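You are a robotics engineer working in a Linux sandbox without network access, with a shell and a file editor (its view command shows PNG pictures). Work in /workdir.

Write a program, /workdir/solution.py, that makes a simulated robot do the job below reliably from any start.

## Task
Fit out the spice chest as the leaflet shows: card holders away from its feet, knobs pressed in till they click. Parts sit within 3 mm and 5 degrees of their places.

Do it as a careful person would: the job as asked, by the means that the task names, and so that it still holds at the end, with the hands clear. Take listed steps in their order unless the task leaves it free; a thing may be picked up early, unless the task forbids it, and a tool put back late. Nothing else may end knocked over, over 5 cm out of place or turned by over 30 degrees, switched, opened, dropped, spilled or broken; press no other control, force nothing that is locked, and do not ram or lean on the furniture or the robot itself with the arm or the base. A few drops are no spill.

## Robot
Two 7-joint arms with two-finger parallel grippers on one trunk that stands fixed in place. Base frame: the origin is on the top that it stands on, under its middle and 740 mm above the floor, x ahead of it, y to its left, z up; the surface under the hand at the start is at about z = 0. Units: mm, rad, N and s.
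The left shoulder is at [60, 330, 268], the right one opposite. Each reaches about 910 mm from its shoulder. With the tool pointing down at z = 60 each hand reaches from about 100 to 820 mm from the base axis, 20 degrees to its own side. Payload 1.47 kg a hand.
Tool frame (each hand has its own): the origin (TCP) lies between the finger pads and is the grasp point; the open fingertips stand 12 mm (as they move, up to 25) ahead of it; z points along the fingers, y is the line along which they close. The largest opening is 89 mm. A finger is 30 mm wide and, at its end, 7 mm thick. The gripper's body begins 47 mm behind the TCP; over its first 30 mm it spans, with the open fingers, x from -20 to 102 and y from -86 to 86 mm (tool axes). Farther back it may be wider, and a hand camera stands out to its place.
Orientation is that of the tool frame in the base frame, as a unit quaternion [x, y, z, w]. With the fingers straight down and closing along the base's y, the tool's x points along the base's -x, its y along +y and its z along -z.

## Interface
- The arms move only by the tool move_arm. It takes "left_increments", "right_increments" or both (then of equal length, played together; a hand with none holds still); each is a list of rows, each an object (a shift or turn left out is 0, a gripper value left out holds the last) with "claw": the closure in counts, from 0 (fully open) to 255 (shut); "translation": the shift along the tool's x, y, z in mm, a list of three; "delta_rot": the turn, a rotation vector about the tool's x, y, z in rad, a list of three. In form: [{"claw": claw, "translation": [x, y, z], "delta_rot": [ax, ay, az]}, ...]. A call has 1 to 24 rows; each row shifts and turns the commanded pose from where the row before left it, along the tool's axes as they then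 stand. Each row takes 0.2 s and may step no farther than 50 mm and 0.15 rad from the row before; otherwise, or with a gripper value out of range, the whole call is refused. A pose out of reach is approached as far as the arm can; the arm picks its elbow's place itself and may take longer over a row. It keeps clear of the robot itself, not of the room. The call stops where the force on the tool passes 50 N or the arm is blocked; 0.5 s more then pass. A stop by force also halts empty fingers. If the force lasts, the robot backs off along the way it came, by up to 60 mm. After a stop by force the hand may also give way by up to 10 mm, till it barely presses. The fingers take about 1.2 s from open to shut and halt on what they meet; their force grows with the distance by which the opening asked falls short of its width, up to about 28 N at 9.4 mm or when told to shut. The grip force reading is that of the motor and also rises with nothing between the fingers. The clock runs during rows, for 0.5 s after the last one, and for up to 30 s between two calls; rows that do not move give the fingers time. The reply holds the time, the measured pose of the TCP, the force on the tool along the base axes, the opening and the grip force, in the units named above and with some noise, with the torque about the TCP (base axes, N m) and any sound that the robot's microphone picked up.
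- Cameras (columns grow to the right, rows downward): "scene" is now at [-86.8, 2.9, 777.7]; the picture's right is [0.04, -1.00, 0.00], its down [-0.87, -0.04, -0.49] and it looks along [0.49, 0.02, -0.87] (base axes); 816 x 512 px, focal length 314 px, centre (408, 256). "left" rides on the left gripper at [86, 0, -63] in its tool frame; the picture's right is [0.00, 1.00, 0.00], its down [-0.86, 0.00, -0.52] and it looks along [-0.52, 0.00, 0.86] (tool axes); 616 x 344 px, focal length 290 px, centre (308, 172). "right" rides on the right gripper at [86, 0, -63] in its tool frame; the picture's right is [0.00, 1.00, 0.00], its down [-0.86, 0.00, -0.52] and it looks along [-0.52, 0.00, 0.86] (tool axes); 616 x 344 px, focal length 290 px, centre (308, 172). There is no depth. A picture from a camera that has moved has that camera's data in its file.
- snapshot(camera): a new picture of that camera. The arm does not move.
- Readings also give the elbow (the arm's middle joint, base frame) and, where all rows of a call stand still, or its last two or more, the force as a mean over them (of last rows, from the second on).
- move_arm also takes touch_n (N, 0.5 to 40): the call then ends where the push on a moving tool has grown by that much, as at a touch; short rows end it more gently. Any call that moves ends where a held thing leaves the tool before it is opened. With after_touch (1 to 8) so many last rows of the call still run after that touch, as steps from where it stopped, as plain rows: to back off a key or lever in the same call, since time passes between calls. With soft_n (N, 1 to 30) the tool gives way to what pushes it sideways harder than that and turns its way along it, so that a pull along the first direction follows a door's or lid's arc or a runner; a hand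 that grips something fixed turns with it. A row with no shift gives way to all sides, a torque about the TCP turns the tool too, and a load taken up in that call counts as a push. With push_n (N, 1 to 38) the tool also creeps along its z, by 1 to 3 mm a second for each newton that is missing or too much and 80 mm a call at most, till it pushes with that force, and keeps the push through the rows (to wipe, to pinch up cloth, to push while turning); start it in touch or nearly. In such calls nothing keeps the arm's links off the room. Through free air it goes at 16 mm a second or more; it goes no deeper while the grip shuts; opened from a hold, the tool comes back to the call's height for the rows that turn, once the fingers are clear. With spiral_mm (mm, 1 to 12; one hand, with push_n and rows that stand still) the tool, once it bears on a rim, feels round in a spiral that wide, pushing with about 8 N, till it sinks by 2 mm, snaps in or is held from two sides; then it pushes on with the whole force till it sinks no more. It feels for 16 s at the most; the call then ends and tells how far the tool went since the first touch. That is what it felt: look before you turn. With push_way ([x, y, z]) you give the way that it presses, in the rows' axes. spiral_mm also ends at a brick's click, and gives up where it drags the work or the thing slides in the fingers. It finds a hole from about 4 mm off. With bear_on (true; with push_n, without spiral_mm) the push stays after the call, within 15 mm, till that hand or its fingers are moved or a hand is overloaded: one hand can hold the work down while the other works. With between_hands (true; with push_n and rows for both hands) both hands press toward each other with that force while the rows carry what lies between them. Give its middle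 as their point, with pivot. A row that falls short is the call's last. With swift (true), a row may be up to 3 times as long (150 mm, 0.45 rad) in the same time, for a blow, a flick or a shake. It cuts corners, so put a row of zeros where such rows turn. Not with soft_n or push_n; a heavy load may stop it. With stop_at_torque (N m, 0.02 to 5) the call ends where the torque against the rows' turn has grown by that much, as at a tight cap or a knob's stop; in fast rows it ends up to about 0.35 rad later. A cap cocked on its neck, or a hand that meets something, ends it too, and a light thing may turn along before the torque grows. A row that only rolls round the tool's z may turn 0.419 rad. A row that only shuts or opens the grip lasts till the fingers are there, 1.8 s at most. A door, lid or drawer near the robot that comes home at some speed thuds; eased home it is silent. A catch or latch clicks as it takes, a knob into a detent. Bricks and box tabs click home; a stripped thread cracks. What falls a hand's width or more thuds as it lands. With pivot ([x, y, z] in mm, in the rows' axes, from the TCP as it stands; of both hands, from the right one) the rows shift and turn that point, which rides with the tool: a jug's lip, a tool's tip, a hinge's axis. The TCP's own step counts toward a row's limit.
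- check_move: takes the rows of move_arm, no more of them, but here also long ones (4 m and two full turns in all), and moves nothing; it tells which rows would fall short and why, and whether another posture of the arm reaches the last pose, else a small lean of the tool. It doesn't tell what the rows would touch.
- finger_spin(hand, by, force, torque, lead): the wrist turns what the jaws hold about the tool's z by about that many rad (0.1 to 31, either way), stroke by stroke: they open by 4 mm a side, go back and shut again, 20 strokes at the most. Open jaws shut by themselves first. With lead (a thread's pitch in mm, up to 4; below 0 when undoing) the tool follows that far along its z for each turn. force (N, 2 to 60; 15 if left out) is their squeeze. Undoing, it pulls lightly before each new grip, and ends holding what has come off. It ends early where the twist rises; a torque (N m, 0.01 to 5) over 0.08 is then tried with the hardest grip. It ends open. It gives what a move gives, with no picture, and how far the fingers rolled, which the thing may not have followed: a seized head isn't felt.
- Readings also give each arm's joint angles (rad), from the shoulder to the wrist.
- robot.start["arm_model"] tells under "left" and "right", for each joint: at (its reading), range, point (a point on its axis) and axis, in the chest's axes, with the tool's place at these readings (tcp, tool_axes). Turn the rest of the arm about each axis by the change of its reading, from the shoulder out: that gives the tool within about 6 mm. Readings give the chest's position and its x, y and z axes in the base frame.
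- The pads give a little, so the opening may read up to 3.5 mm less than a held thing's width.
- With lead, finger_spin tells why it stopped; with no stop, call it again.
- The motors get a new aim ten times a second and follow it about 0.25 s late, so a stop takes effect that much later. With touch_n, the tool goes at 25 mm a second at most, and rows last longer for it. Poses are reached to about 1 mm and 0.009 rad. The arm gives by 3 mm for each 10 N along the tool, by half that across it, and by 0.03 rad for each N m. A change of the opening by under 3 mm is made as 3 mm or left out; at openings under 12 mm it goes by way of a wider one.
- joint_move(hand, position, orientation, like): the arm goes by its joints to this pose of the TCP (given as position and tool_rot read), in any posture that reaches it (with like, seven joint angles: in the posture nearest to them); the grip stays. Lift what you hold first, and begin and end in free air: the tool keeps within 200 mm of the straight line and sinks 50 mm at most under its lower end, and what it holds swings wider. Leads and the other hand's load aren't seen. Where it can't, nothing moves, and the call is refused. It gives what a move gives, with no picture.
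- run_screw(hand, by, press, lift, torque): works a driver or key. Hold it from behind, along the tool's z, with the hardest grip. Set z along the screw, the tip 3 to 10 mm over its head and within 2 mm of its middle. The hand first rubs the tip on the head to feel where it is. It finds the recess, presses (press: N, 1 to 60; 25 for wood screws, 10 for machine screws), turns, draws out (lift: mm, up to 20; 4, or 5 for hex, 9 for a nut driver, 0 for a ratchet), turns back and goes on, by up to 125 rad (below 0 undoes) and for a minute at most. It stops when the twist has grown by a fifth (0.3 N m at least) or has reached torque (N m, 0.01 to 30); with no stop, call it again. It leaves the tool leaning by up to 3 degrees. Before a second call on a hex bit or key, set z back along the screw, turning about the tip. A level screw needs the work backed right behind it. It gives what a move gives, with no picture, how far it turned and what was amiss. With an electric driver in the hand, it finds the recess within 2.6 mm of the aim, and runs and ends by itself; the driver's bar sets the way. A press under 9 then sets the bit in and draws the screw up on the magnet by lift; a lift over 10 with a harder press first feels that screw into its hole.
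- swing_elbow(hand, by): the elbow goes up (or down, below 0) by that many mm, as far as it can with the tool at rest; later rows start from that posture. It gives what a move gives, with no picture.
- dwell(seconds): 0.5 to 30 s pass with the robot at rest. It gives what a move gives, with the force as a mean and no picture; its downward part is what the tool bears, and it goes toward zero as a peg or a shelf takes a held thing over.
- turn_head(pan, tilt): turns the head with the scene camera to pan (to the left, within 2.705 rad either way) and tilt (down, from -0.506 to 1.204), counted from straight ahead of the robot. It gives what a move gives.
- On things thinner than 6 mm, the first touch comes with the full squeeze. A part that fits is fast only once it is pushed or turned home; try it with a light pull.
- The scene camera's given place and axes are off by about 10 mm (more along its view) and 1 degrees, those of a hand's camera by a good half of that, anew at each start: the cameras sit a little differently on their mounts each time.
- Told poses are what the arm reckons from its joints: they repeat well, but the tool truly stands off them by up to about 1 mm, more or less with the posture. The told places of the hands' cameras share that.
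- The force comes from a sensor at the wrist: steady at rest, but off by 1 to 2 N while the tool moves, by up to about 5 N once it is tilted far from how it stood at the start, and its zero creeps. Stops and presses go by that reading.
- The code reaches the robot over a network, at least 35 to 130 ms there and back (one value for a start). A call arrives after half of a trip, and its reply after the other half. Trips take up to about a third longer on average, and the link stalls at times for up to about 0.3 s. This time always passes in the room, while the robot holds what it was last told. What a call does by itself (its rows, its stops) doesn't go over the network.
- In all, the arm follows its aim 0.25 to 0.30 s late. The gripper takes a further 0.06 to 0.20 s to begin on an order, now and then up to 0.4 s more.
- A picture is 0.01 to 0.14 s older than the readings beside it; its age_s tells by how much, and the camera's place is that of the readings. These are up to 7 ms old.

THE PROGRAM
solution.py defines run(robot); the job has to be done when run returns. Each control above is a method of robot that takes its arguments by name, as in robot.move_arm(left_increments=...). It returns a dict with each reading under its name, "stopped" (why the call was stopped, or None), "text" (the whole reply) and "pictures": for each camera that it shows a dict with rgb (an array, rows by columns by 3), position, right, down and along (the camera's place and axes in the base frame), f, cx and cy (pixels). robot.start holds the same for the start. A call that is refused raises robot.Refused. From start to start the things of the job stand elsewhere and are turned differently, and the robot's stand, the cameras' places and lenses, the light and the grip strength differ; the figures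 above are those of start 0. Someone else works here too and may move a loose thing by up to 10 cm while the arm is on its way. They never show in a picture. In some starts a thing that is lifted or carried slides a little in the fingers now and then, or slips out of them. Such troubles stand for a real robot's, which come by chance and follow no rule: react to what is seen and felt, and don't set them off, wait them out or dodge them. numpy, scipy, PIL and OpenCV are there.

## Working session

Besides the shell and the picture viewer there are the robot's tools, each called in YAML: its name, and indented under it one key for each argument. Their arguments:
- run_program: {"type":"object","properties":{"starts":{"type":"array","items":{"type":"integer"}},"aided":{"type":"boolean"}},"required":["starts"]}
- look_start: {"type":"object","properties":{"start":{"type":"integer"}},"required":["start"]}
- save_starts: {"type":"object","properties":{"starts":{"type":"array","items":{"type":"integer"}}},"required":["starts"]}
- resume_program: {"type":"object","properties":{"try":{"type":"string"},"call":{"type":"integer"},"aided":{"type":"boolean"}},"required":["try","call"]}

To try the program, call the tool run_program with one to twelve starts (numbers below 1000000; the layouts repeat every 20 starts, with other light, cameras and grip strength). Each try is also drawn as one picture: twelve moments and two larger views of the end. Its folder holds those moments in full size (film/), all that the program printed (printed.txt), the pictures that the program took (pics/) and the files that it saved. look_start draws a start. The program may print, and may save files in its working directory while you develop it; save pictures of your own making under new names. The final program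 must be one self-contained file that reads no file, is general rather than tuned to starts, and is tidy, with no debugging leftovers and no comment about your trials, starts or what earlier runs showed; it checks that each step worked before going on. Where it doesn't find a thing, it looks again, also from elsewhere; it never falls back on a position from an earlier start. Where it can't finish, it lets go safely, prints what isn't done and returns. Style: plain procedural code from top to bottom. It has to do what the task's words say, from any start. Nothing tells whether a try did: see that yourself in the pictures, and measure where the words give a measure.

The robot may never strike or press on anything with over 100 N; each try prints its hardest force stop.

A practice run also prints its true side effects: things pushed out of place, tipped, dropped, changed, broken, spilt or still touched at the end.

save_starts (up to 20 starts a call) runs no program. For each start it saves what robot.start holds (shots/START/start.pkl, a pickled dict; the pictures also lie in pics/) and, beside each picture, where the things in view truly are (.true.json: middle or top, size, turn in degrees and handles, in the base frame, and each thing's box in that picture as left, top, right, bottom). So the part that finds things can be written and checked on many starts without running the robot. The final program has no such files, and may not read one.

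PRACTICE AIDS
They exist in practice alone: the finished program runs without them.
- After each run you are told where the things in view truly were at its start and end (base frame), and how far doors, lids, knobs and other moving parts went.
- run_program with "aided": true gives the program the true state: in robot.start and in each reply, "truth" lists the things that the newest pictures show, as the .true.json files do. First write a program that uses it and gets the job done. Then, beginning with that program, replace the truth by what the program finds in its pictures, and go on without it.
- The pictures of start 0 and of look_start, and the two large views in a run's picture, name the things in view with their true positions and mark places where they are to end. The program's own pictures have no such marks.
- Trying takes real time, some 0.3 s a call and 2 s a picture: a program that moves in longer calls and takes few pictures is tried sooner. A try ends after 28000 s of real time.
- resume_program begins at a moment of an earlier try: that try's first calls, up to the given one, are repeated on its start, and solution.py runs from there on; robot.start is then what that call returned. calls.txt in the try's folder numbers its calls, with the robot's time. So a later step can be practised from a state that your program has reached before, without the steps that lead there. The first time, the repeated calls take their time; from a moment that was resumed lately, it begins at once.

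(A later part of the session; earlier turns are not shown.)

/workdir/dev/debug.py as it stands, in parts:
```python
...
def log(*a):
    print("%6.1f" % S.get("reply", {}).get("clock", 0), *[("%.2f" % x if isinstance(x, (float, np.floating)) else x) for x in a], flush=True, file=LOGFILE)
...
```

run_program:
  starts: [0,1,2,3,4,6]

```text
start 0: the program ran to its end; ended at 1299 s after 772 calls; force stops 0; side effects: none; picture: runs/022_start0/film.png
truly, at the start (base frame, mm): long divider middle [714.0, 297.0, 43.0], turned -135.0 degrees; short divider middle [622.0, 389.0, 43.0], turned -135.0 degrees; short divider middle [668.0, 343.0, 43.0], turned -135.0 degrees; deep drawer middle [295.0, 290.0, 37.0], turned -136.0 degrees; deep drawer middle [195.0, 184.0, 37.0], turned -120.0 degrees; deep drawer middle [129.0, 52.0, 37.0], turned -106.0 degrees; shallow drawer middle [310.0, -199.0, 37.0], turned -149.0 degrees; shallow drawer middle [294.0, 68.0, 37.0], turned 0.0 degrees; shallow drawer middle [433.0, -13.0, 37.0], turned 65.0 degrees; turned knob middle [541.0, 90.0, 8.0], turned 148.0 degrees; turned knob middle [356.0, -253.0, 8.0], turned -22.0 degrees; turned knob middle [180.0, -125.0, 8.0], turned 42.0 degrees; turned knob middle [465.0, 59.0, 8.0], turned 165.0 degrees; turned knob middle [423.0, -172.0, 8.0], turned -123.0 degrees; turned knob middle [380.0, 33.0, 8.0], turned 55.0 degrees; spice chest middle [451.0, 185.0, 42.0], turned -135.0 degrees
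truly, at the end (base frame, mm): long divider middle [458.0, 178.0, 42.0], turned -135.0 degrees; short divider middle [474.0, 205.0, 42.0], turned -45.0 degrees; short divider middle [431.0, 163.0, 42.0], turned -45.0 degrees; deep drawer middle [476.0, 244.0, 42.0], turned -135.0 degrees; deep drawer middle [392.0, 160.0, 42.0], turned -135.0 degrees; deep drawer middle [434.0, 202.0, 42.0], turned -135.0 degrees; shallow drawer middle [519.0, 202.0, 42.0], turned -135.0 degrees; shallow drawer middle [434.0, 118.0, 42.0], turned -135.0 degrees; shallow drawer middle [476.0, 159.0, 42.0], turned -135.0 degrees; turned knob middle [389.0, 163.0, 86.0], turned 59.0 degrees; turned knob middle [431.0, 205.0, 86.0], turned 180.0 degrees; turned knob middle [474.0, 162.0, 86.0], turned 29.0 degrees; turned knob middle [431.0, 121.0, 86.0], turned -119.0 degrees; turned knob middle [516.0, 205.0, 86.0], turned 59.0 degrees; turned knob middle [474.0, 247.0, 86.0], turned 58.0 degrees
Trying again: the deep drawer is no longer where it was.
Trying again: the knob slipped out of the fingers.
Trying again: the knob is no longer where it was.
The chest is fitted out.

start 1: the program ran to its end; ended at 1159 s after 713 calls; force stops 0; side effects: chest knob0 is still touched; picture: runs/022_start1/film.png
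truly, at the start (base frame, mm): long divider middle [714.0, 297.0, 43.0], turned -135.0 degrees; short divider middle [622.0, 389.0, 43.0], turned -135.0 degrees; short divider middle [668.0, 343.0, 43.0], turned -135.0 degrees; deep drawer middle [127.0, -109.0, 37.0], turned -43.0 degrees; deep drawer middle [241.0, 14.0, 37.0], turned 21.0 degrees; deep drawer middle [237.0, -281.0, 37.0], turned -150.0 degrees; shallow drawer middle [333.0, 49.0, 37.0], turned 177.0 degrees; shallow drawer middle [305.0, -40.0, 37.0], turned -132.0 degrees; shallow drawer middle [257.0, 206.0, 37.0], turned -143.0 degrees; turned knob middle [466.0, -12.0, 8.0], turned 2.0 degrees; turned knob middle [403.0, -205.0, 8.0], turned -87.0 degrees; turned knob middle [388.0, -240.0, 8.0], turned 65.0 degrees; turned knob middle [283.0, -111.0, 8.0], turned 160.0 degrees; turned knob middle [473.0, 20.0, 8.0], turned -91.0 degrees; turned knob middle [308.0, -206.0, 8.0], turned -44.0 degrees; spice chest middle [451.0, 185.0, 42.0], turned -135.0 degrees
truly, at the end (base frame, mm): long divider middle [458.0, 178.0, 42.0], turned -135.0 degrees; short divider middle [474.0, 205.0, 42.0], turned -45.0 degrees; short divider middle [431.0, 163.0, 42.0], turned -45.0 degrees; deep drawer middle [435.0, 202.0, 42.0], turned -135.0 degrees; deep drawer middle [392.0, 160.0, 42.0], turned -135.0 degrees; deep drawer middle [477.0, 244.0, 42.0], turned -135.0 degrees; shallow drawer middle [477.0, 159.0, 42.0], turned -135.0 degrees; shallow drawer middle [434.0, 118.0, 42.0], turned -135.0 degrees; shallow drawer middle [518.0, 202.0, 42.0], turned -135.0 degrees; turned knob middle [465.0, -11.0, 125.0], turned 2.0 degrees; turned knob middle [432.0, 205.0, 86.0], turned 147.0 degrees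; turned knob middle [301.0, -8.0, 8.0], turned -139.0 degrees; turned knob middle [287.0, -110.0, 9.0], turned 73.0 degrees; turned knob middle [193.0, 50.0, 8.0], turned 131.0 degrees; turned knob middle [474.0, 162.0, 86.0], turned 28.0 degrees; spice chest middle [451.0, 185.0, 42.0], turned -135.0 degrees
Trying again: the left arm does not take the posture.
Trying again: the left arm does not take the posture.
Trying again: the left arm does not take the posture.
Trying again: no free way for the arm.
Trying again: no free way for the arm.
Trying again: no free way for the arm.
Trying again: the fingers did not get hold of the knob.
Trying again: no free way for the arm.
Stopped, because no free way for the arm. Not fitted: knob, knob, knob, knob.

start 2: the program ran to its end; ended at 9 s after 4 calls; force stops 0; side effects: none; picture: runs/022_start2/film.png
truly, at the start (base frame, mm): long divider middle [135.0, 145.0, 43.0], turned 0.0 degrees; short divider middle [135.0, 15.0, 43.0], turned 0.0 degrees; short divider middle [135.0, 80.0, 43.0], turned 0.0 degrees; deep drawer middle [526.0, -139.0, 37.0], turned -158.0 degrees; deep drawer middle [599.0, -30.0, 37.0], turned 88.0 degrees; deep drawer middle [847.0, 216.0, 37.0], turned -87.0 degrees; shallow drawer middle [683.0, 316.0, 37.0], turned 11.0 degrees; shallow drawer middle [785.0, -86.0, 37.0], turned -4.0 degrees; shallow drawer middle [760.0, 16.0, 37.0], turned 133.0 degrees; turned knob middle [390.0, 167.0, 8.0], turned -86.0 degrees; turned knob middle [561.0, 186.0, 8.0], turned 169.0 degrees; turned knob middle [762.0, 163.0, 8.0], turned 18.0 degrees; turned knob middle [291.0, 198.0, 8.0], turned 153.0 degrees; turned knob middle [677.0, 126.0, 8.0], turned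 66.0 degrees; turned knob middle [842.0, 124.0, 8.0], turned 84.0 degrees; leaflet middle [394.0, 341.0, 133.0], turned 2.0 degrees
truly, at the end (base frame, mm): long divider middle [135.0, 145.0, 43.0], turned 0.0 degrees; short divider middle [135.0, 15.0, 43.0], turned 0.0 degrees; short divider middle [135.0, 80.0, 43.0], turned 0.0 degrees; deep drawer middle [526.0, -139.0, 37.0], turned -158.0 degrees; deep drawer middle [599.0, -30.0, 37.0], turned 88.0 degrees; deep drawer middle [847.0, 216.0, 37.0], turned -87.0 degrees; shallow drawer middle [683.0, 316.0, 37.0], turned 11.0 degrees; shallow drawer middle [785.0, -86.0, 37.0], turned -4.0 degrees; shallow drawer middle [760.0, 16.0, 37.0], turned 133.0 degrees; turned knob middle [390.0, 167.0, 8.0], turned -86.0 degrees; turned knob middle [561.0, 186.0, 8.0], turned 169.0 degrees; turned knob middle [762.0, 163.0, 8.0], turned 18.0 degrees; turned knob middle [291.0, 198.0, 8.0], turned 153.0 degrees; turned knob middle [677.0, 126.0, 8.0], turned 66.0 degrees; turned knob middle [842.0, 124.0, 8.0], turned 84.0 degrees
Stopped, because no view of that place. Not fitted: long divider, short divider, short divider, deep drawer, deep drawer, deep drawer, shallow drawer, shallow drawer, shallow drawer, knob, knob, knob, knob, knob, knob.

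start 3: the program ran to its end; ended at 1965 s after 1101 calls; force stops 0; side effects: none; picture: runs/022_start3/film.png
truly, at the start (base frame, mm): long divider middle [135.0, 145.0, 43.0], turned 0.0 degrees; short divider middle [135.0, 15.0, 43.0], turned 0.0 degrees; short divider middle [135.0, 80.0, 43.0], turned 0.0 degrees; deep drawer middle [623.0, 25.0, 37.0], turned 72.0 degrees; deep drawer middle [725.0, 10.0, 37.0], turned -173.0 degrees; deep drawer middle [878.0, 169.0, 37.0], turned 72.0 degrees; shallow drawer middle [299.0, 157.0, 37.0], turned -4.0 degrees; shallow drawer middle [791.0, 218.0, 37.0], turned -94.0 degrees; shallow drawer middle [710.0, 90.0, 37.0], turned -4.0 degrees; turned knob middle [609.0, -76.0, 8.0], turned -45.0 degrees; turned knob middle [769.0, 279.0, 8.0], turned -19.0 degrees; turned knob middle [857.0, 58.0, 8.0], turned 54.0 degrees; turned knob middle [579.0, 122.0, 8.0], turned 62.0 degrees; turned knob middle [708.0, -50.0, 8.0], turned 36.0 degrees; turned knob middle [638.0, -40.0, 8.0], turned 173.0 degrees; leaflet middle [352.0, 333.0, 133.0], turned -1.0 degrees
truly, at the end (base frame, mm): long divider middle [400.0, 47.0, 42.0], turned 0.0 degrees; short divider middle [369.0, 40.0, 42.0], turned 89.0 degrees; short divider middle [430.0, 39.0, 42.0], turned 89.0 degrees; deep drawer middle [339.0, 14.0, 42.0], turned 0.0 degrees; deep drawer middle [459.0, 13.0, 42.0], turned 0.0 degrees; deep drawer middle [400.0, 14.0, 42.0], turned 0.0 degrees; shallow drawer middle [340.0, 74.0, 42.0], turned -1.0 degrees; shallow drawer middle [400.0, 74.0, 42.0], turned 0.0 degrees; shallow drawer middle [460.0, 73.0, 42.0], turned 0.0 degrees; turned knob middle [459.0, 9.0, 86.0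], turned -135.0 degrees; turned knob middle [769.0, 279.0, 8.0], turned -19.0 degrees; turned knob middle [340.0, 70.0, 86.0], turned 165.0 degrees; turned knob middle [400.0, 70.0, 86.0], turned -164.0 degrees; turned knob middle [400.0, 10.0, 86.0], turned -163.0 degrees; turned knob middle [339.0, 10.0, 86.0], turned -166.0 degrees
Trying again: the knob is no longer where it was.
Trying again: the knob is no longer where it was.
Trying again: the fingers did not get hold of the knob.
Trying again: the fingers did not get hold of the knob.
Trying again: the knob is no longer where it was.
Trying again: the fingers did not get hold of the knob.
Trying again: the knob is no longer where it was.
Trying again: the fingers did not get hold of the knob.
Trying again: the fingers did not get hold of the knob.
Trying again: the fingers did not get hold of the knob.
Trying again: the fingers did not get hold of the knob.
Trying again: the fingers did not get hold of the knob.
Stopped, because the knob did not get into its place. Not fitted: knob.

start 4: the program ran to its end; ended at 1365 s after 374 calls; force stops 0; side effects: none; picture: runs/022_start4/film.png
truly, at the start (base frame, mm): long divider middle [714.0, 297.0, 43.0], turned -135.0 degrees; short divider middle [622.0, 389.0, 43.0], turned -135.0 degrees; short divider middle [668.0, 343.0, 43.0], turned -135.0 degrees; deep drawer middle [236.0, 37.0, 37.0], turned 92.0 degrees; deep drawer middle [407.0, -255.0, 37.0], turned 117.0 degrees; deep drawer middle [153.0, -132.0, 37.0], turned 50.0 degrees; shallow drawer middle [393.0, 5.0, 37.0], turned -113.0 degrees; shallow drawer middle [321.0, 76.0, 37.0], turned -42.0 degrees; shallow drawer middle [267.0, 261.0, 37.0], turned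 -58.0 degrees; turned knob middle [317.0, -251.0, 8.0], turned 27.0 degrees; turned knob middle [192.0, -19.0, 8.0], turned 52.0 degrees; turned knob middle [478.0, -145.0, 8.0], turned -121.0 degrees; turned knob middle [268.0, -179.0, 8.0], turned -29.0 degrees; turned knob middle [290.0, -126.0, 8.0], turned -57.0 degrees; turned knob middle [237.0, -63.0, 8.0], turned 121.0 degrees; spice chest middle [451.0, 185.0, 42.0], turned -135.0 degrees
truly, at the end (base frame, mm): long divider middle [458.0, 178.0, 42.0], turned -135.0 degrees; short divider middle [474.0, 205.0, 42.0], turned -45.0 degrees; short divider middle [431.0, 163.0, 42.0], turned -45.0 degrees; deep drawer middle [476.0, 245.0, 42.0], turned -135.0 degrees; deep drawer middle [407.0, -255.0, 37.0], turned 117.0 degrees; deep drawer middle [434.0, 202.0, 42.0], turned -135.0 degrees; shallow drawer middle [393.0, 5.0, 37.0], turned -113.0 degrees; shallow drawer middle [321.0, 76.0, 37.0], turned -42.0 degrees; shallow drawer middle [267.0, 261.0, 37.0], turned -58.0 degrees; turned knob middle [317.0, -251.0, 8.0], turned 27.0 degrees; turned knob middle [192.0, -19.0, 8.0], turned 52.0 degrees; turned knob middle [478.0, -145.0, 8.0], turned -121.0 degrees; turned knob middle [268.0, -179.0, 8.0], turned -29.0 degrees; turned knob middle [290.0, -126.0, 8.0], turned -57.0 degrees; turned knob middle [237.0, -63.0, 8.0], turned 121.0 degrees
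Stopped, because no deep drawer is to be found. Not fitted: deep drawer, shallow drawer, shallow drawer, shallow drawer, knob, knob, knob, knob, knob, knob.

start 6: the program ran to its end; ended at 1454 s after 918 calls; force stops 0; side effects: none; picture: runs/022_start6/film.png
truly, at the start (base frame, mm): long divider middle [345.0, 565.0, 43.0], turned -90.0 degrees; short divider middle [280.0, 565.0, 43.0], turned -90.0 degrees; deep drawer middle [289.0, 107.0, 37.0], turned -88.0 degrees; deep drawer middle [92.0, 107.0, 37.0], turned -68.0 degrees; deep drawer middle [144.0, -179.0, 37.0], turned -131.0 degrees; shallow drawer middle [388.0, 357.0, 37.0], turned 94.0 degrees; shallow drawer middle [218.0, 25.0, 37.0], turned -73.0 degrees; shallow drawer middle [420.0, -162.0, 37.0], turned -132.0 degrees; turned knob middle [416.0, -17.0, 25.0], turned -74.0 degrees; turned knob middle [113.0, 200.0, 8.0], turned 115.0 degrees; turned knob middle [386.0, 106.0, 8.0], turned 148.0 degrees; turned knob middle [436.0, -81.0, 8.0], turned -67.0 degrees; turned knob middle [505.0, 52.0, 8.0], turned -22.0 degrees; turned knob middle [355.0, 168.0, 8.0], turned 64.0 degrees; leaflet middle [537.0, 357.0, 133.0], turned -91.0 degrees; spice chest middle [238.0, 300.0, 42.0], turned -90.0 degrees
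truly, at the end (base frame, mm): long divider middle [248.0, 299.0, 42.0], turned -90.0 degrees; short divider middle [240.0, 329.0, 42.0], turned 0.0 degrees; short divider middle [240.0, 270.0, 42.0], turned 0.0 degrees; deep drawer middle [214.0, 359.0, 42.0], turned -90.0 degrees; deep drawer middle [214.0, 299.0, 42.0], turned -90.0 degrees; deep drawer middle [215.0, 239.0, 42.0], turned -90.0 degrees; shallow drawer middle [275.0, 299.0, 42.0], turned -90.0 degrees; shallow drawer middle [274.0, 240.0, 42.0], turned -90.0 degrees; shallow drawer middle [274.0, 359.0, 42.0], turned -90.0 degrees; turned knob middle [270.0, 359.0, 86.0], turned 137.0 degrees; turned knob middle [210.0, 299.0, 86.0], turned -45.0 degrees; turned knob middle [270.0, 240.0, 86.0], turned -73.0 degrees; turned knob middle [211.0, 239.0, 86.0], turned -43.0 degrees; turned knob middle [210.0, 359.0, 86.0], turned -10.0 degrees; turned knob middle [271.0, 299.0, 86.0], turned -74.0 degrees
Trying again: the long divider is no longer where it was.
Trying again: the deep drawer does not go in.
Trying again: the left arm does not take the posture.
Trying again: the fingers did not get hold of the knob.
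Trying again: the left arm does not take the posture.
The chest is fitted out.
```

```bash
cd /workdir; cat > dev/lg.sh <<'E'
#!/bin/bash
# lg.sh RUN from to : log lines in a time window
awk -v a=${2:-0} -v b=${3:-99999} '$1>=a && $1<=b' /workdir/runs/$1/log.txt | grep -v "press \[\|in place\|seated\|gripped\|table at" | cut -c1-${W:-170}
E
chmod +x dev/lg.sh; dev/lg.sh 022_start2; echo; dev/lg.sh 022_start4 50 70; dev/lg.sh 022_start4 380 520 | head -60
```

```text
   8.8 fixture chest 0.68 1.00 (array([376.4 ,  27.01,  -0.  ]), np.float64(0.2))
   8.8 fixture back board 0.62 0.74 (array([365.47, 423.68,  -0.  ]), np.float64(0.3))
   8.8 fixture leaflet 0.67 0.98 (array([392.64, 229.53,  -0.  ]), np.float64(3.5))
   8.8 fixture rack 0.76 0.89 (array([135.56,  69.35,  -0.  ]), np.float64(0.4))
   8.8 fixture block 0.84 1.00 (array([658.16, 176.73,  -0.  ]), np.float64(-0.4))
   8.8    view failed
   8.8    view failed
   8.8    view failed
   8.8    view failed
   8.8 STOPPED no view of that place

  52.5    chest view right [0.95]
  52.5 camera right [-2.56 -0.7   6.66  0.29 -0.28  0.5 ] chest [ 0.65 -0.03  0.    0.    0.   -0.13] share 0.87
  58.8 camera scene [-6.78 -3.23 10.76  0.31  1.37 -0.31] chest [-0.   -0.    0.    0.   -0.    0.01] share 0.83
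  58.8 fixture back board 0.66 0.83 (array([ 734.72, -132.88,   -0.  ]), np.float64(-134.9))
  58.8 fixture leaflet 0.76 1.00 (array([641.38,  78.15,  -0.  ]), np.float64(-137.5))
  58.8 fixture rack 0.77 0.93 (array([665.48, 342.32,  -0.  ]), np.float64(-135.0))
  58.8 fixture block 0.91 1.00 (array([ 368.55, -122.66,    0.  ]), np.float64(-134.7))
 384.5 inspect shallow drawer -> shallow drawer 0.88 0.88 [266.45 260.93  74.  ] [ 0. -0.  1.] -58
 388.7 inspect shallow drawer -> shallow drawer 0.92 0.92 [320.22  76.21  74.  ] [ 0. -0.  1.] -42
 391.6 inspect shallow drawer -> shallow drawer 0.88 0.88 [392.79   5.94  74.  ] [-0. -0.  1.] -113
 397.2    part? deep drawer 0.49 [365. 120.  25.] (array([326.12,  85.01,  74.  ]), array([0., 0., 1.]))
 397.2    part? shallow drawer 0.63 [590.  307.5  25. ] (array([566.51, 328.3 ,   0.  ]), array([ 0.,  0., -1.]))
 397.2    part? deep drawer 0.61 [627.5 270.   25. ] (array([627.74, 273.37,  -0.  ]), array([ 0., -0., -1.]))
 397.2    part? shallow drawer 0.35 [702.5 150.   25. ] (array([698.15, 156.78,  22.5 ]), array([ 0.,  1., -0.]))
 431.4 inspect deep drawer -> deep drawer 0.69 0.67 [587.41 324.26  26.5 ] [ 1.  0. -0.] -147
 450.8 inspect deep drawer -> deep drawer 0.52 0.67 [587.41 324.26  26.5 ] [ 1.  0. -0.] -147
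 469.9 inspect deep drawer -> deep drawer 0.53 0.67 [624.56 280.28  -0.  ] [ 0. -0. -1.] 44
 491.2 inspect shallow drawer -> shallow drawer 0.64 0.64 [568.78 336.22  -0.  ] [ 0. -0. -1.] 45
 511.5 inspect shallow drawer -> deep drawer 0.51 0.64 [589.44 323.31   0.  ] [ 0. -0. -1.] -44
```

```bash
cd /workdir && ls && wc -l src/*.py dev/*.py
```

```text
dev
pics
runs
shots
solution.py
src
start0
   205 src/1_base.py
   157 src/2_world.py
   186 src/3_motion.py
   294 src/4_vision.py
   352 src/5_finding.py
   338 src/6_handling.py
    86 src/7_job.py
    73 dev/base0.py
    17 dev/build.py
    23 dev/c1.py
    20 dev/debug.py
    52 dev/dims.py
    57 dev/f1.py
    29 dev/m1.py
    41 dev/m2.py
    40 dev/m3.py
    20 dev/m4.py
    22 dev/m5.py
    12 dev/mont.py
    39 dev/off.py
    18 dev/t1.py
    12 dev/t2.py
     6 dev/t3.py
    17 dev/t4.py
    18 dev/t5.py
    29 dev/t6.py
     9 dev/t7.py
     6 dev/t8.py
     7 dev/t9.py
    10 dev/v.py
    77 dev/vis0.py
    39 dev/x0.py
    15 dev/x1.py
    17 dev/x2.py
    25 dev/x3.py
     4 dev/x4.py
    12 dev/x5.py
  2384 total
```

```bash
cd /workdir && cat src/1_base.py src/2_world.py
```

```text
"""Fits out the spice chest: long divider, short dividers, deep drawers, shallow drawers, knobs.

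Poses are 4 x 4 matrices in mm. Every part is measured by fitting its model to pictures: where it
lies, again in the fingers, and once more in its place.
"""
import contextlib
import functools
import itertools

import cv2
import numpy as np
from scipy.optimize import least_squares
from scipy.spatial.transform import Rotation

HANDS = ("left", "right")
OTHER = {"left": "right", "right": "left"}
PARKED = np.array([0.0, -0.8, 0.0, 1.5, 0.0, 2.1, 0.0])
OPEN = 88.7
UP = np.array([0.0, 0.0, 1.0])


class Trouble(Exception):
    """A step did not work out."""


class Lost(Trouble):
    """The held part has left the fingers."""


# ---------------------------------------------------------------- poses

def shift(x=0.0, y=0.0, z=0.0):
    T = np.eye(4)
    T[:3, 3] = x, y, z
    return T


def twist(step):
    """The pose for three shifts and a rotation vector."""
    T = shift(*step[:3])
    T[:3, :3] = Rotation.from_rotvec(step[3:]).as_matrix()
    return T


def turn(axis, degrees):
    T = np.eye(4)
    i, j = {"x": (1, 2), "y": (2, 0), "z": (0, 1)}[axis]
    T[i, i] = T[j, j] = np.cos(np.radians(degrees))
    T[j, i] = np.sin(np.radians(degrees))
    T[i, j] = -T[j, i]
    return T


def inv(T):
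    return np.linalg.inv(T)


def apply(T, points):
    return np.asarray(points, float) @ np.swapaxes(T[..., :3, :3], -1, -2) + (
        T[:3, 3] if T.ndim == 2 else T[..., None, :3, 3])


def unit(v):
    v = np.asarray(v, float)
    return v / np.maximum(np.linalg.norm(v, axis=-1, keepdims=True), 1e-9)


def rotation_vector(T):
    return Rotation.from_matrix(T[..., :3, :3]).as_rotvec()


def heading(T):
    return np.degrees(np.arctan2(T[1, 0], T[0, 0]))


def apart(A, B):
    """The distance in mm and the angle in degrees between two poses."""
    return np.linalg.norm(A[:3, 3] - B[:3, 3]), np.degrees(np.linalg.norm(rotation_vector(inv(A) @ B)))


def frame_along(origin, z):
    """A pose at origin whose z axis is z."""
    T = shift(*origin)
    z = unit(z)
    x = unit(np.cross(np.eye(3)[np.argmin(np.abs(z))], z))
    T[:3, :3] = np.column_stack([x, np.cross(z, x), z])
    return T


def raised(T, height):
    return shift(z=height) @ T


DOWN = turn("x", 180)


# ---------------------------------------------------------------- the arms

def arm_chain(model, trunk):
    """The fixed transforms between an arm's joints, from the robot's own description."""
    frames = [trunk @ frame_along(p, a) for p, a in zip(model["point"], model["axis"])]
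    tool = shift(*model["tcp"])
    tool[:3, :3] = Rotation.from_matrix(np.transpose(model["tool_axes"])).as_matrix()
    frames.append(trunk @ tool)
    links = [frames[0]] + [inv(a) @ b for a, b in zip(frames, frames[1:])]
    return {"links": links, "at": np.array(model["at"]), "range": np.array(model["range"]),
            "side": np.sign(frames[0][2, 2]), "shoulder": frames[1][:3, 3]}


def forward(arm, q):
    """Tool poses, joint points and joint axes for rows of joint angles."""
    q = np.atleast_2d(q) - arm["at"]
    T = np.tile(arm["links"][0], (len(q), 1, 1))
    points, axes = np.empty((2, len(q), 7, 3))
    for i in range(7):
        points[:, i], axes[:, i] = T[:, :3, 3], T[:, :3, 2]
        c, s = np.cos(q[:, i, None]), np.sin(q[:, i, None])
        T[:, :, 0], T[:, :, 1] = c * T[:, :, 0] + s * T[:, :, 1], c * T[:, :, 1] - s * T[:, :, 0]
        T = T @ arm["links"][i + 1]
    return T, points, axes


def inverse(arm, goals, seeds, swivel=1.0, steps=30):
    """Joint angles near the seeds that reach the goals, and which of them do so clear of the limits."""
    q = np.array(seeds, float)
    low, high = arm["range"][:, 0] + 0.1, arm["range"][:, 1] - 0.1
    low[3] = 0.62
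    ease = np.array([1, 1, swivel, 1, 1, 1, 1.0])
    todo = np.arange(len(q))
    for _ in range(steps):
        T, points, axes = forward(arm, q[todo])
        error = np.hstack([(goals[todo, :3, 3] - T[:, :3, 3]) / 300,
                           rotation_vector(goals[todo, :3, :3] @ T[:, :3, :3].transpose(0, 2, 1))])
        off = np.abs(error).max(1) > 5e-4
        todo = todo[off]
        if not len(todo):
            break
        J = np.concatenate([np.cross(axes[off], T[off, None, :3, 3] - points[off]) / 300, axes[off]], 2) * ease[:, None]
        step = ease * (J @ np.linalg.solve(J.transpose(0, 2, 1) @ J + 1e-3 * np.eye(6), error[off, :, None]))[..., 0]
        q[todo] += step * np.minimum(1, 0.5 / np.abs(step[:, :6]).max(1, keepdims=True).clip(1e-9))
        q[:, :6] = np.clip(q[:, :6], low[:6], high[:6])
    good = np.ones(len(q), bool)
    good[todo] = False
    if swivel < 1:
        q[:, 6] = (q[:, 6] + np.pi) % (2 * np.pi) - np.pi
    return q, good & (q[:, 6] > low[6]) & (q[:, 6] < high[6])


def postures(arm, goals, swivel):
    """Elbow-up postures for the goals, with the upper arm rolled by about swivel."""
    wrist = goals[:, :3, 3] - 240 * goals[:, :3, 2] - arm["shoulder"]
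    seeds = np.tile([0.0, 0.2, swivel, 1.8, 0.0, 1.3, 0.0], (len(goals), 1))
    seeds[:, 0] = arm["side"] * np.arctan2(wrist[:, 1], wrist[:, 0]) - 0.8 * swivel
    T = forward(arm, seeds)[0]
    local = T[:, :3, :3].transpose(0, 2, 1) @ goals[:, :3, :3]
    seeds[:, 6] = arm["side"] * np.arctan2(local[:, 1, 0] - local[:, 0, 1], local[:, 0, 0] + local[:, 1, 1])
    return inverse(arm, goals, seeds, swivel=0.05)


# Balls that cover an arm: joint point, (axis, distance along it) twice, radius.
ARM_BALLS = [(1, 1, 0, 2, 0, 50), (1, 1, 40, 2, 0, 50), (1, 1, 78, 2, 0, 52), (1, 1, 78, 2, 50, 52),
             (1, 1, 78, 2, 100, 52), (1, 1, 40, 2, 105, 50), (1, 1, 0, 2, 120, 48), (1, 1, 0, 2, 170, 47),
             (1, 1, 0, 2, 215, 47), (1, 1, 20, 2, 260, 50), (3, 3, 25, 2, 0, 47), (3, 3, -25, 2, 0, 45),
             (3, 3, -72, 2, 0, 45), (4, 3, -72, 4, -300, 45), (4, 3, -30, 4, -270, 47), (4, 3, 0, 4, -255, 45),
             (4, 3, 0, 4, -210, 44), (4, 3, 0, 4, -165, 44), (4, 5, -35, 4, -115, 40), (4, 5, -62, 4, -60, 38),
             (5, 5, -55, 6, 0, 42), (5, 5, -5, 6, 0, 46), (6, 5, 0, 6, -105, 48), (6, 5, 0, 6, -55, 46),
             (6, 5, 0, 6, -5, 44)]


def arm_balls(arm, q):
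    """Tool poses and the balls (x, y, z, radius) round the arm's links."""
    T, points, axes = forward(arm, q)
    axes = axes * arm["side"]
    balls = np.empty((len(T), len(ARM_BALLS), 4))
    for k, (joint, a, along_a, b, along_b, radius) in enumerate(ARM_BALLS):
        balls[:, k, :3] = points[:, joint] + along_a * axes[:, a] + along_b * axes[:, b]
        balls[:, k, 3] = radius
    return T, balls


def tip_reach(width):
    """How far the fingertips stand ahead of the TCP: they swing on 55 mm links."""
    return np.sqrt(55.0 ** 2 - (width / 2 - 8.9) ** 2) - 30.0


def hand_balls(width):
    """The balls round the gripper at an opening, in tool axes."""
    tip, half = tip_reach(width), width / 2
    balls = []
    for s in (-1, 1):
        balls += [(x, s * (half + 3.5), tip - z, 3.5) for x in (-12.5, -6, 0, 6, 12.5) for z in (3.5, 10)]
        balls += [(x, s * (half + 6.5), tip - z, 7) for x in (-10, 0, 10) for z in (19, 29, 39)]
        balls += [(x, s * (half + 10), tip - 50, 11) for x in (-8, 8)]
        balls += [(0, s * (half + 24), tip - 62, 13), (0, s * (half + 35), tip - 76, 14)]
        balls += [(x, s * y, -57, 13) for x in (-16, 16) for y in (14, 40)]
        balls += [(0, s * 22, z, 37) for z in (-85, -120)]
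    balls += [(-46, 0, -95, 22), (-46, 0, -115, 22), (0, 0, -150, 42), (94, 0, -79, 22), (72, 0, -96, 12),
              (52, 0, -110, 12)]
    return np.array(balls, float)


def carried(T, balls):
    """Balls given in tool axes, at tool poses T."""
    radii = np.broadcast_to(balls[:, 3:], (len(T), len(balls), 1))
    return np.concatenate([apply(T, balls[:, :3]), radii], 2)


# ---------------------------------------------------------------- the things

RIM = 80.0
HEIGHT = 74.0
COLUMNS = (-60.0, 0.0, 60.0)
ROWS = {"deep drawer": -23.0, "shallow drawer": 37.0}
DEPTHS = {"deep drawer": 61.0, "shallow drawer": 45.0}
HOLE = -4.0   # where a drawer's knob goes, from the middle of its front toward the card holder
DIVIDERS = ("long divider", "short divider")
DRAWERS = tuple(ROWS)
# The knob's outline from its tip to its crown: height above the shoulder it seats on, and radius.
KNOB = np.array([(-8, 0), (-8, 2.3), (-6.2, 3.8), (0, 3.8), (0, 7), (1.7, 7), (3.8, 5), (6.8, 5), (9.8, 9.5),
                 (18.3, 9.5), (21, 5.5), (22, 0)], float)
KNOB_HEAD = 14.0
RACK_SLOTS = (-65.0, 0.0, 65.0)
BLOCK_HOLES = [(x, y, 18.0) for x in (-42, 0, 42) for y in (-21, 21)]


def drawer_boxes(depth):
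    y = depth / 2
    return [(-26.5, 26.5, -y, y, -10, 0, "red"), (-26.25, 26.25, 0.25 - y, y - 2.5, -HEIGHT, -10, "wood")]


def chest_boxes():
    boxes = [(-98, 98, -65, 71, 0, 6), (-98, 98, -65, -57.5, 0, RIM), (-98, 98, 63.5, 71, 0, RIM),
             (-98, -90.5, -65, 71, 0, RIM), (90.5, 98, -65, 71, 0, RIM)]
    for x0, x1 in ((-91, -33.5), (-26.5, 26.5), (33.5, 91)):
        boxes += [(x0, x1, -58, -54, 0, RIM), (x0, x1, 60, 64, 0, RIM)]
    for y0, y1 in ((-58, 7.5), (14.5, 64)):
        boxes += [(-91, -87, y0, y1, 0, RIM), (87, 91, y0, y1, 0, RIM)]
    boxes.append((-104, 104, 70.9, 79, 0, 83))
    return [box + ("dark",) for box in boxes]


# Each thing as boxes (x from, to, y from, to, z from, to, colour). The origin of a divider or a drawer is the
# middle of its top. The chest's y runs away from its feet, a drawer's y toward its card holder.
SHAPES = {
    "chest": chest_boxes(),
    "long divider": [(-90, 90, -2.8, 2.8, -HEIGHT, -37, "wood")] + [
        (x0, x1, -2.8, 2.8, -38, 0, "wood") for x0, x1 in ((-90, -33.4), (-26.6, 26.6), (33.4, 90))],
    "short divider": [(-60, 60, -2.8, 2.8, -37, 0, "wood")] + [
        (x0, x1, -2.8, 2.8, -HEIGHT, -36, "wood") for x0, x1 in ((-60, 4.6), (11.4, 60))],
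    "deep drawer": drawer_boxes(DEPTHS["deep drawer"]),
    "shallow drawer": drawer_boxes(DEPTHS["shallow drawer"]),
    "knob": [(-7.5, 7.5, -7.5, 7.5, 0, 21, "dark"), (-3, 3, -3, 3, -7, 0, "dark")],
    "rack": [(-99, 99, -85, 85, 0, 6, "wood")],
    "full rack": [(-99, 99, -85, 85, 0, 6, "wood")] + [(-60, 60, y - 3, y + 3, 5, RIM, "wood") for y in RACK_SLOTS],
    "block": [(-65, 65, -42, 42, 0, 18, "wood")],
    "leaflet": [(-210, 210, 0, 297, -3, 0, "white")],
    "back board": [(-730, 730, 0, 18, 0, 405, "wood")],
    "clutter": [(-55, 55, -55, 55, 0, 100, "other")],
}
BORES = {"block": [(*hole, 4.5) for hole in BLOCK_HOLES], **{kind: [(0, HOLE, 0, 4.1)] for kind in DRAWERS}}
# What else belongs to a thing: the chest's feet and cleats, the rack's posts, the leaflet's prop.
BULK = {
    "chest": [(-83, -58, -79, -65, 0, 78), (58, 83, -79, -65, 0, 78),
              (-116, -98, -42, 42, 0, 22), (98, 116, -42, 42, 0, 22), (-42, 42, -83, -65, 0, 22), (-42, 42, 79, 97, 0, 22)],
    "rack": [(x - 12, x + 12, y + s - 5, y + s + 5, 0, 26) for x in (-43, 43) for y in RACK_SLOTS for s in (-9, 9)],
    "leaflet": [(-210, 210, 0, 297, -170, -3)],
    "back board": [(-2000, 2000, -12, 18, 0, 430)],
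}

COUNTS = {"long divider": 1, "short divider": 2, "deep drawer": 3, "shallow drawer": 3, "knob": 6}
MIDDLE = {kind: (0, 0, KNOB_HEAD if kind == "knob" else -HEIGHT / 2) for kind in COUNTS}
# The ways in which a part may lie, the handiest first.
RESTS = {kind: [np.eye(4), turn("x", 90), turn("x", -90), turn("y", 90), turn("y", -90), turn("x", 180)] for kind in COUNTS}
RESTS["knob"] = [turn("y", 76), turn("y", 180)]

S = {}        # the robot, its latest readings, its arms and what is known about its cameras
THINGS = []   # each with its kind and pose; a held one also with its hand and its pose in that hand


def new_thing(kind, pose):
    THINGS.append({"kind": kind, "pose": pose, "hand": None, "score": 1.0, "sure": False, "fails": 0, "tried": [],
                   "done": False})
    return THINGS[-1]


def forget(*things):
    THINGS[:] = [thing for thing in THINGS if not any(thing is one for one in things)]


def of_kind(*kinds):
    return [thing for thing in THINGS if thing["kind"] in kinds]


def loose(*kinds):
    return [thing for thing in of_kind(*kinds) if not thing["done"]]


def middle_of(thing):
    return apply(thing["pose"], MIDDLE[thing["kind"]])


def lowest(kind, pose):
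    """The height of a part's lowest point."""
    if kind == "knob":
        return (pose[2, 3] + KNOB[:, 0] * pose[2, 2] - KNOB[:, 1] * np.hypot(*pose[2, :2])).min()
    return min(apply(pose, list(itertools.product(box[0:2], box[2:4], box[4:6])))[:, 2].min() for box in SHAPES[kind])


def resting(kind, tipped):
    """The pose of a part that lies so tipped on the bench, with its middle over the origin."""
    pose = tipped @ inv(shift(*MIDDLE[kind]))
    return raised(pose, -lowest(kind, pose))


def solid(pose, box, radius=0.0):
    """A box with rounded edges: the way into its axes, half its size, and the radius."""
    low, high = np.array(box[0:6:2], float), np.array(box[1:6:2], float)
    return inv(pose @ shift(*(low + high) / 2)), (high - low) / 2, radius


def solids_of(kind, pose):
    return [solid(pose, box) for box in SHAPES[kind] + BULK.get(kind, [])]


def robot_balls(hand, q):
    """A few balls round an arm and its hand."""
    T, balls = arm_balls(S["arms"][hand], q)
    gripper = np.array([(0, -45, -15, 35), (0, 45, -15, 35), (0, 0, -85, 70), (0, 0, -150, 45), (90, 0, -80, 30.0)])
    return np.vstack([balls[0], carried(T, gripper)[0]])


def obstacles(hand, without=None, other=PARKED):
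    """All that this hand's arm must not touch, the bench first, with the other arm in the given posture."""
    solids = [solid(np.eye(4), (-3000, 3000, -3000, 3000, -500, 0)), solid(np.eye(4), (-150, 25, -15, 15, 0, 800), 20)]
    solids += [solid(shift(*arm["shoulder"][:2]), (0, 0, 0, 0, 0, 110), 68) for arm in S["arms"].values()]
    for thing in THINGS:
        if thing is not without and thing["hand"] != hand:
            solids += solids_of(thing["kind"], thing["pose"])
    return solids + [solid(shift(*ball[:3]), (0,) * 6, ball[3] + 15) for ball in robot_balls(OTHER[hand], other)]


def clearance(balls, solids, enough=60.0):
    """For each row of balls, the smallest gap to the solids, up to enough."""
    gap = np.full(len(balls), float(enough))
    middle = balls[..., :3].mean(1)
    extent = (np.linalg.norm(balls[..., :3] - middle[:, None], axis=2) + balls[..., 3]).max(1)
    for into, half, radius in solids:
        rough = np.linalg.norm(np.maximum(np.abs(apply(into, middle)) - half, 0), axis=1) - radius - extent
        near = np.flatnonzero(rough < gap)
        if len(near):
            outside = np.maximum(np.abs(apply(into, balls[near, :, :3])) - half, 0)
            gap[near] = np.minimum(gap[near], (np.linalg.norm(outside, axis=2) - radius - balls[near, :, 3]).min(1))
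    return gap


def part_balls(kind, pose):
    """Small balls spread through a part."""
    balls = []
    for box in SHAPES[kind]:
        steps = [np.linspace(a + 2.9, b - 2.9, int((b - a) / 22) + 2) for a, b in zip(box[0:6:2], box[1:6:2])]
        balls += itertools.product(*steps, [2.9])
    return carried(pose[None], np.array(balls))[0]
```

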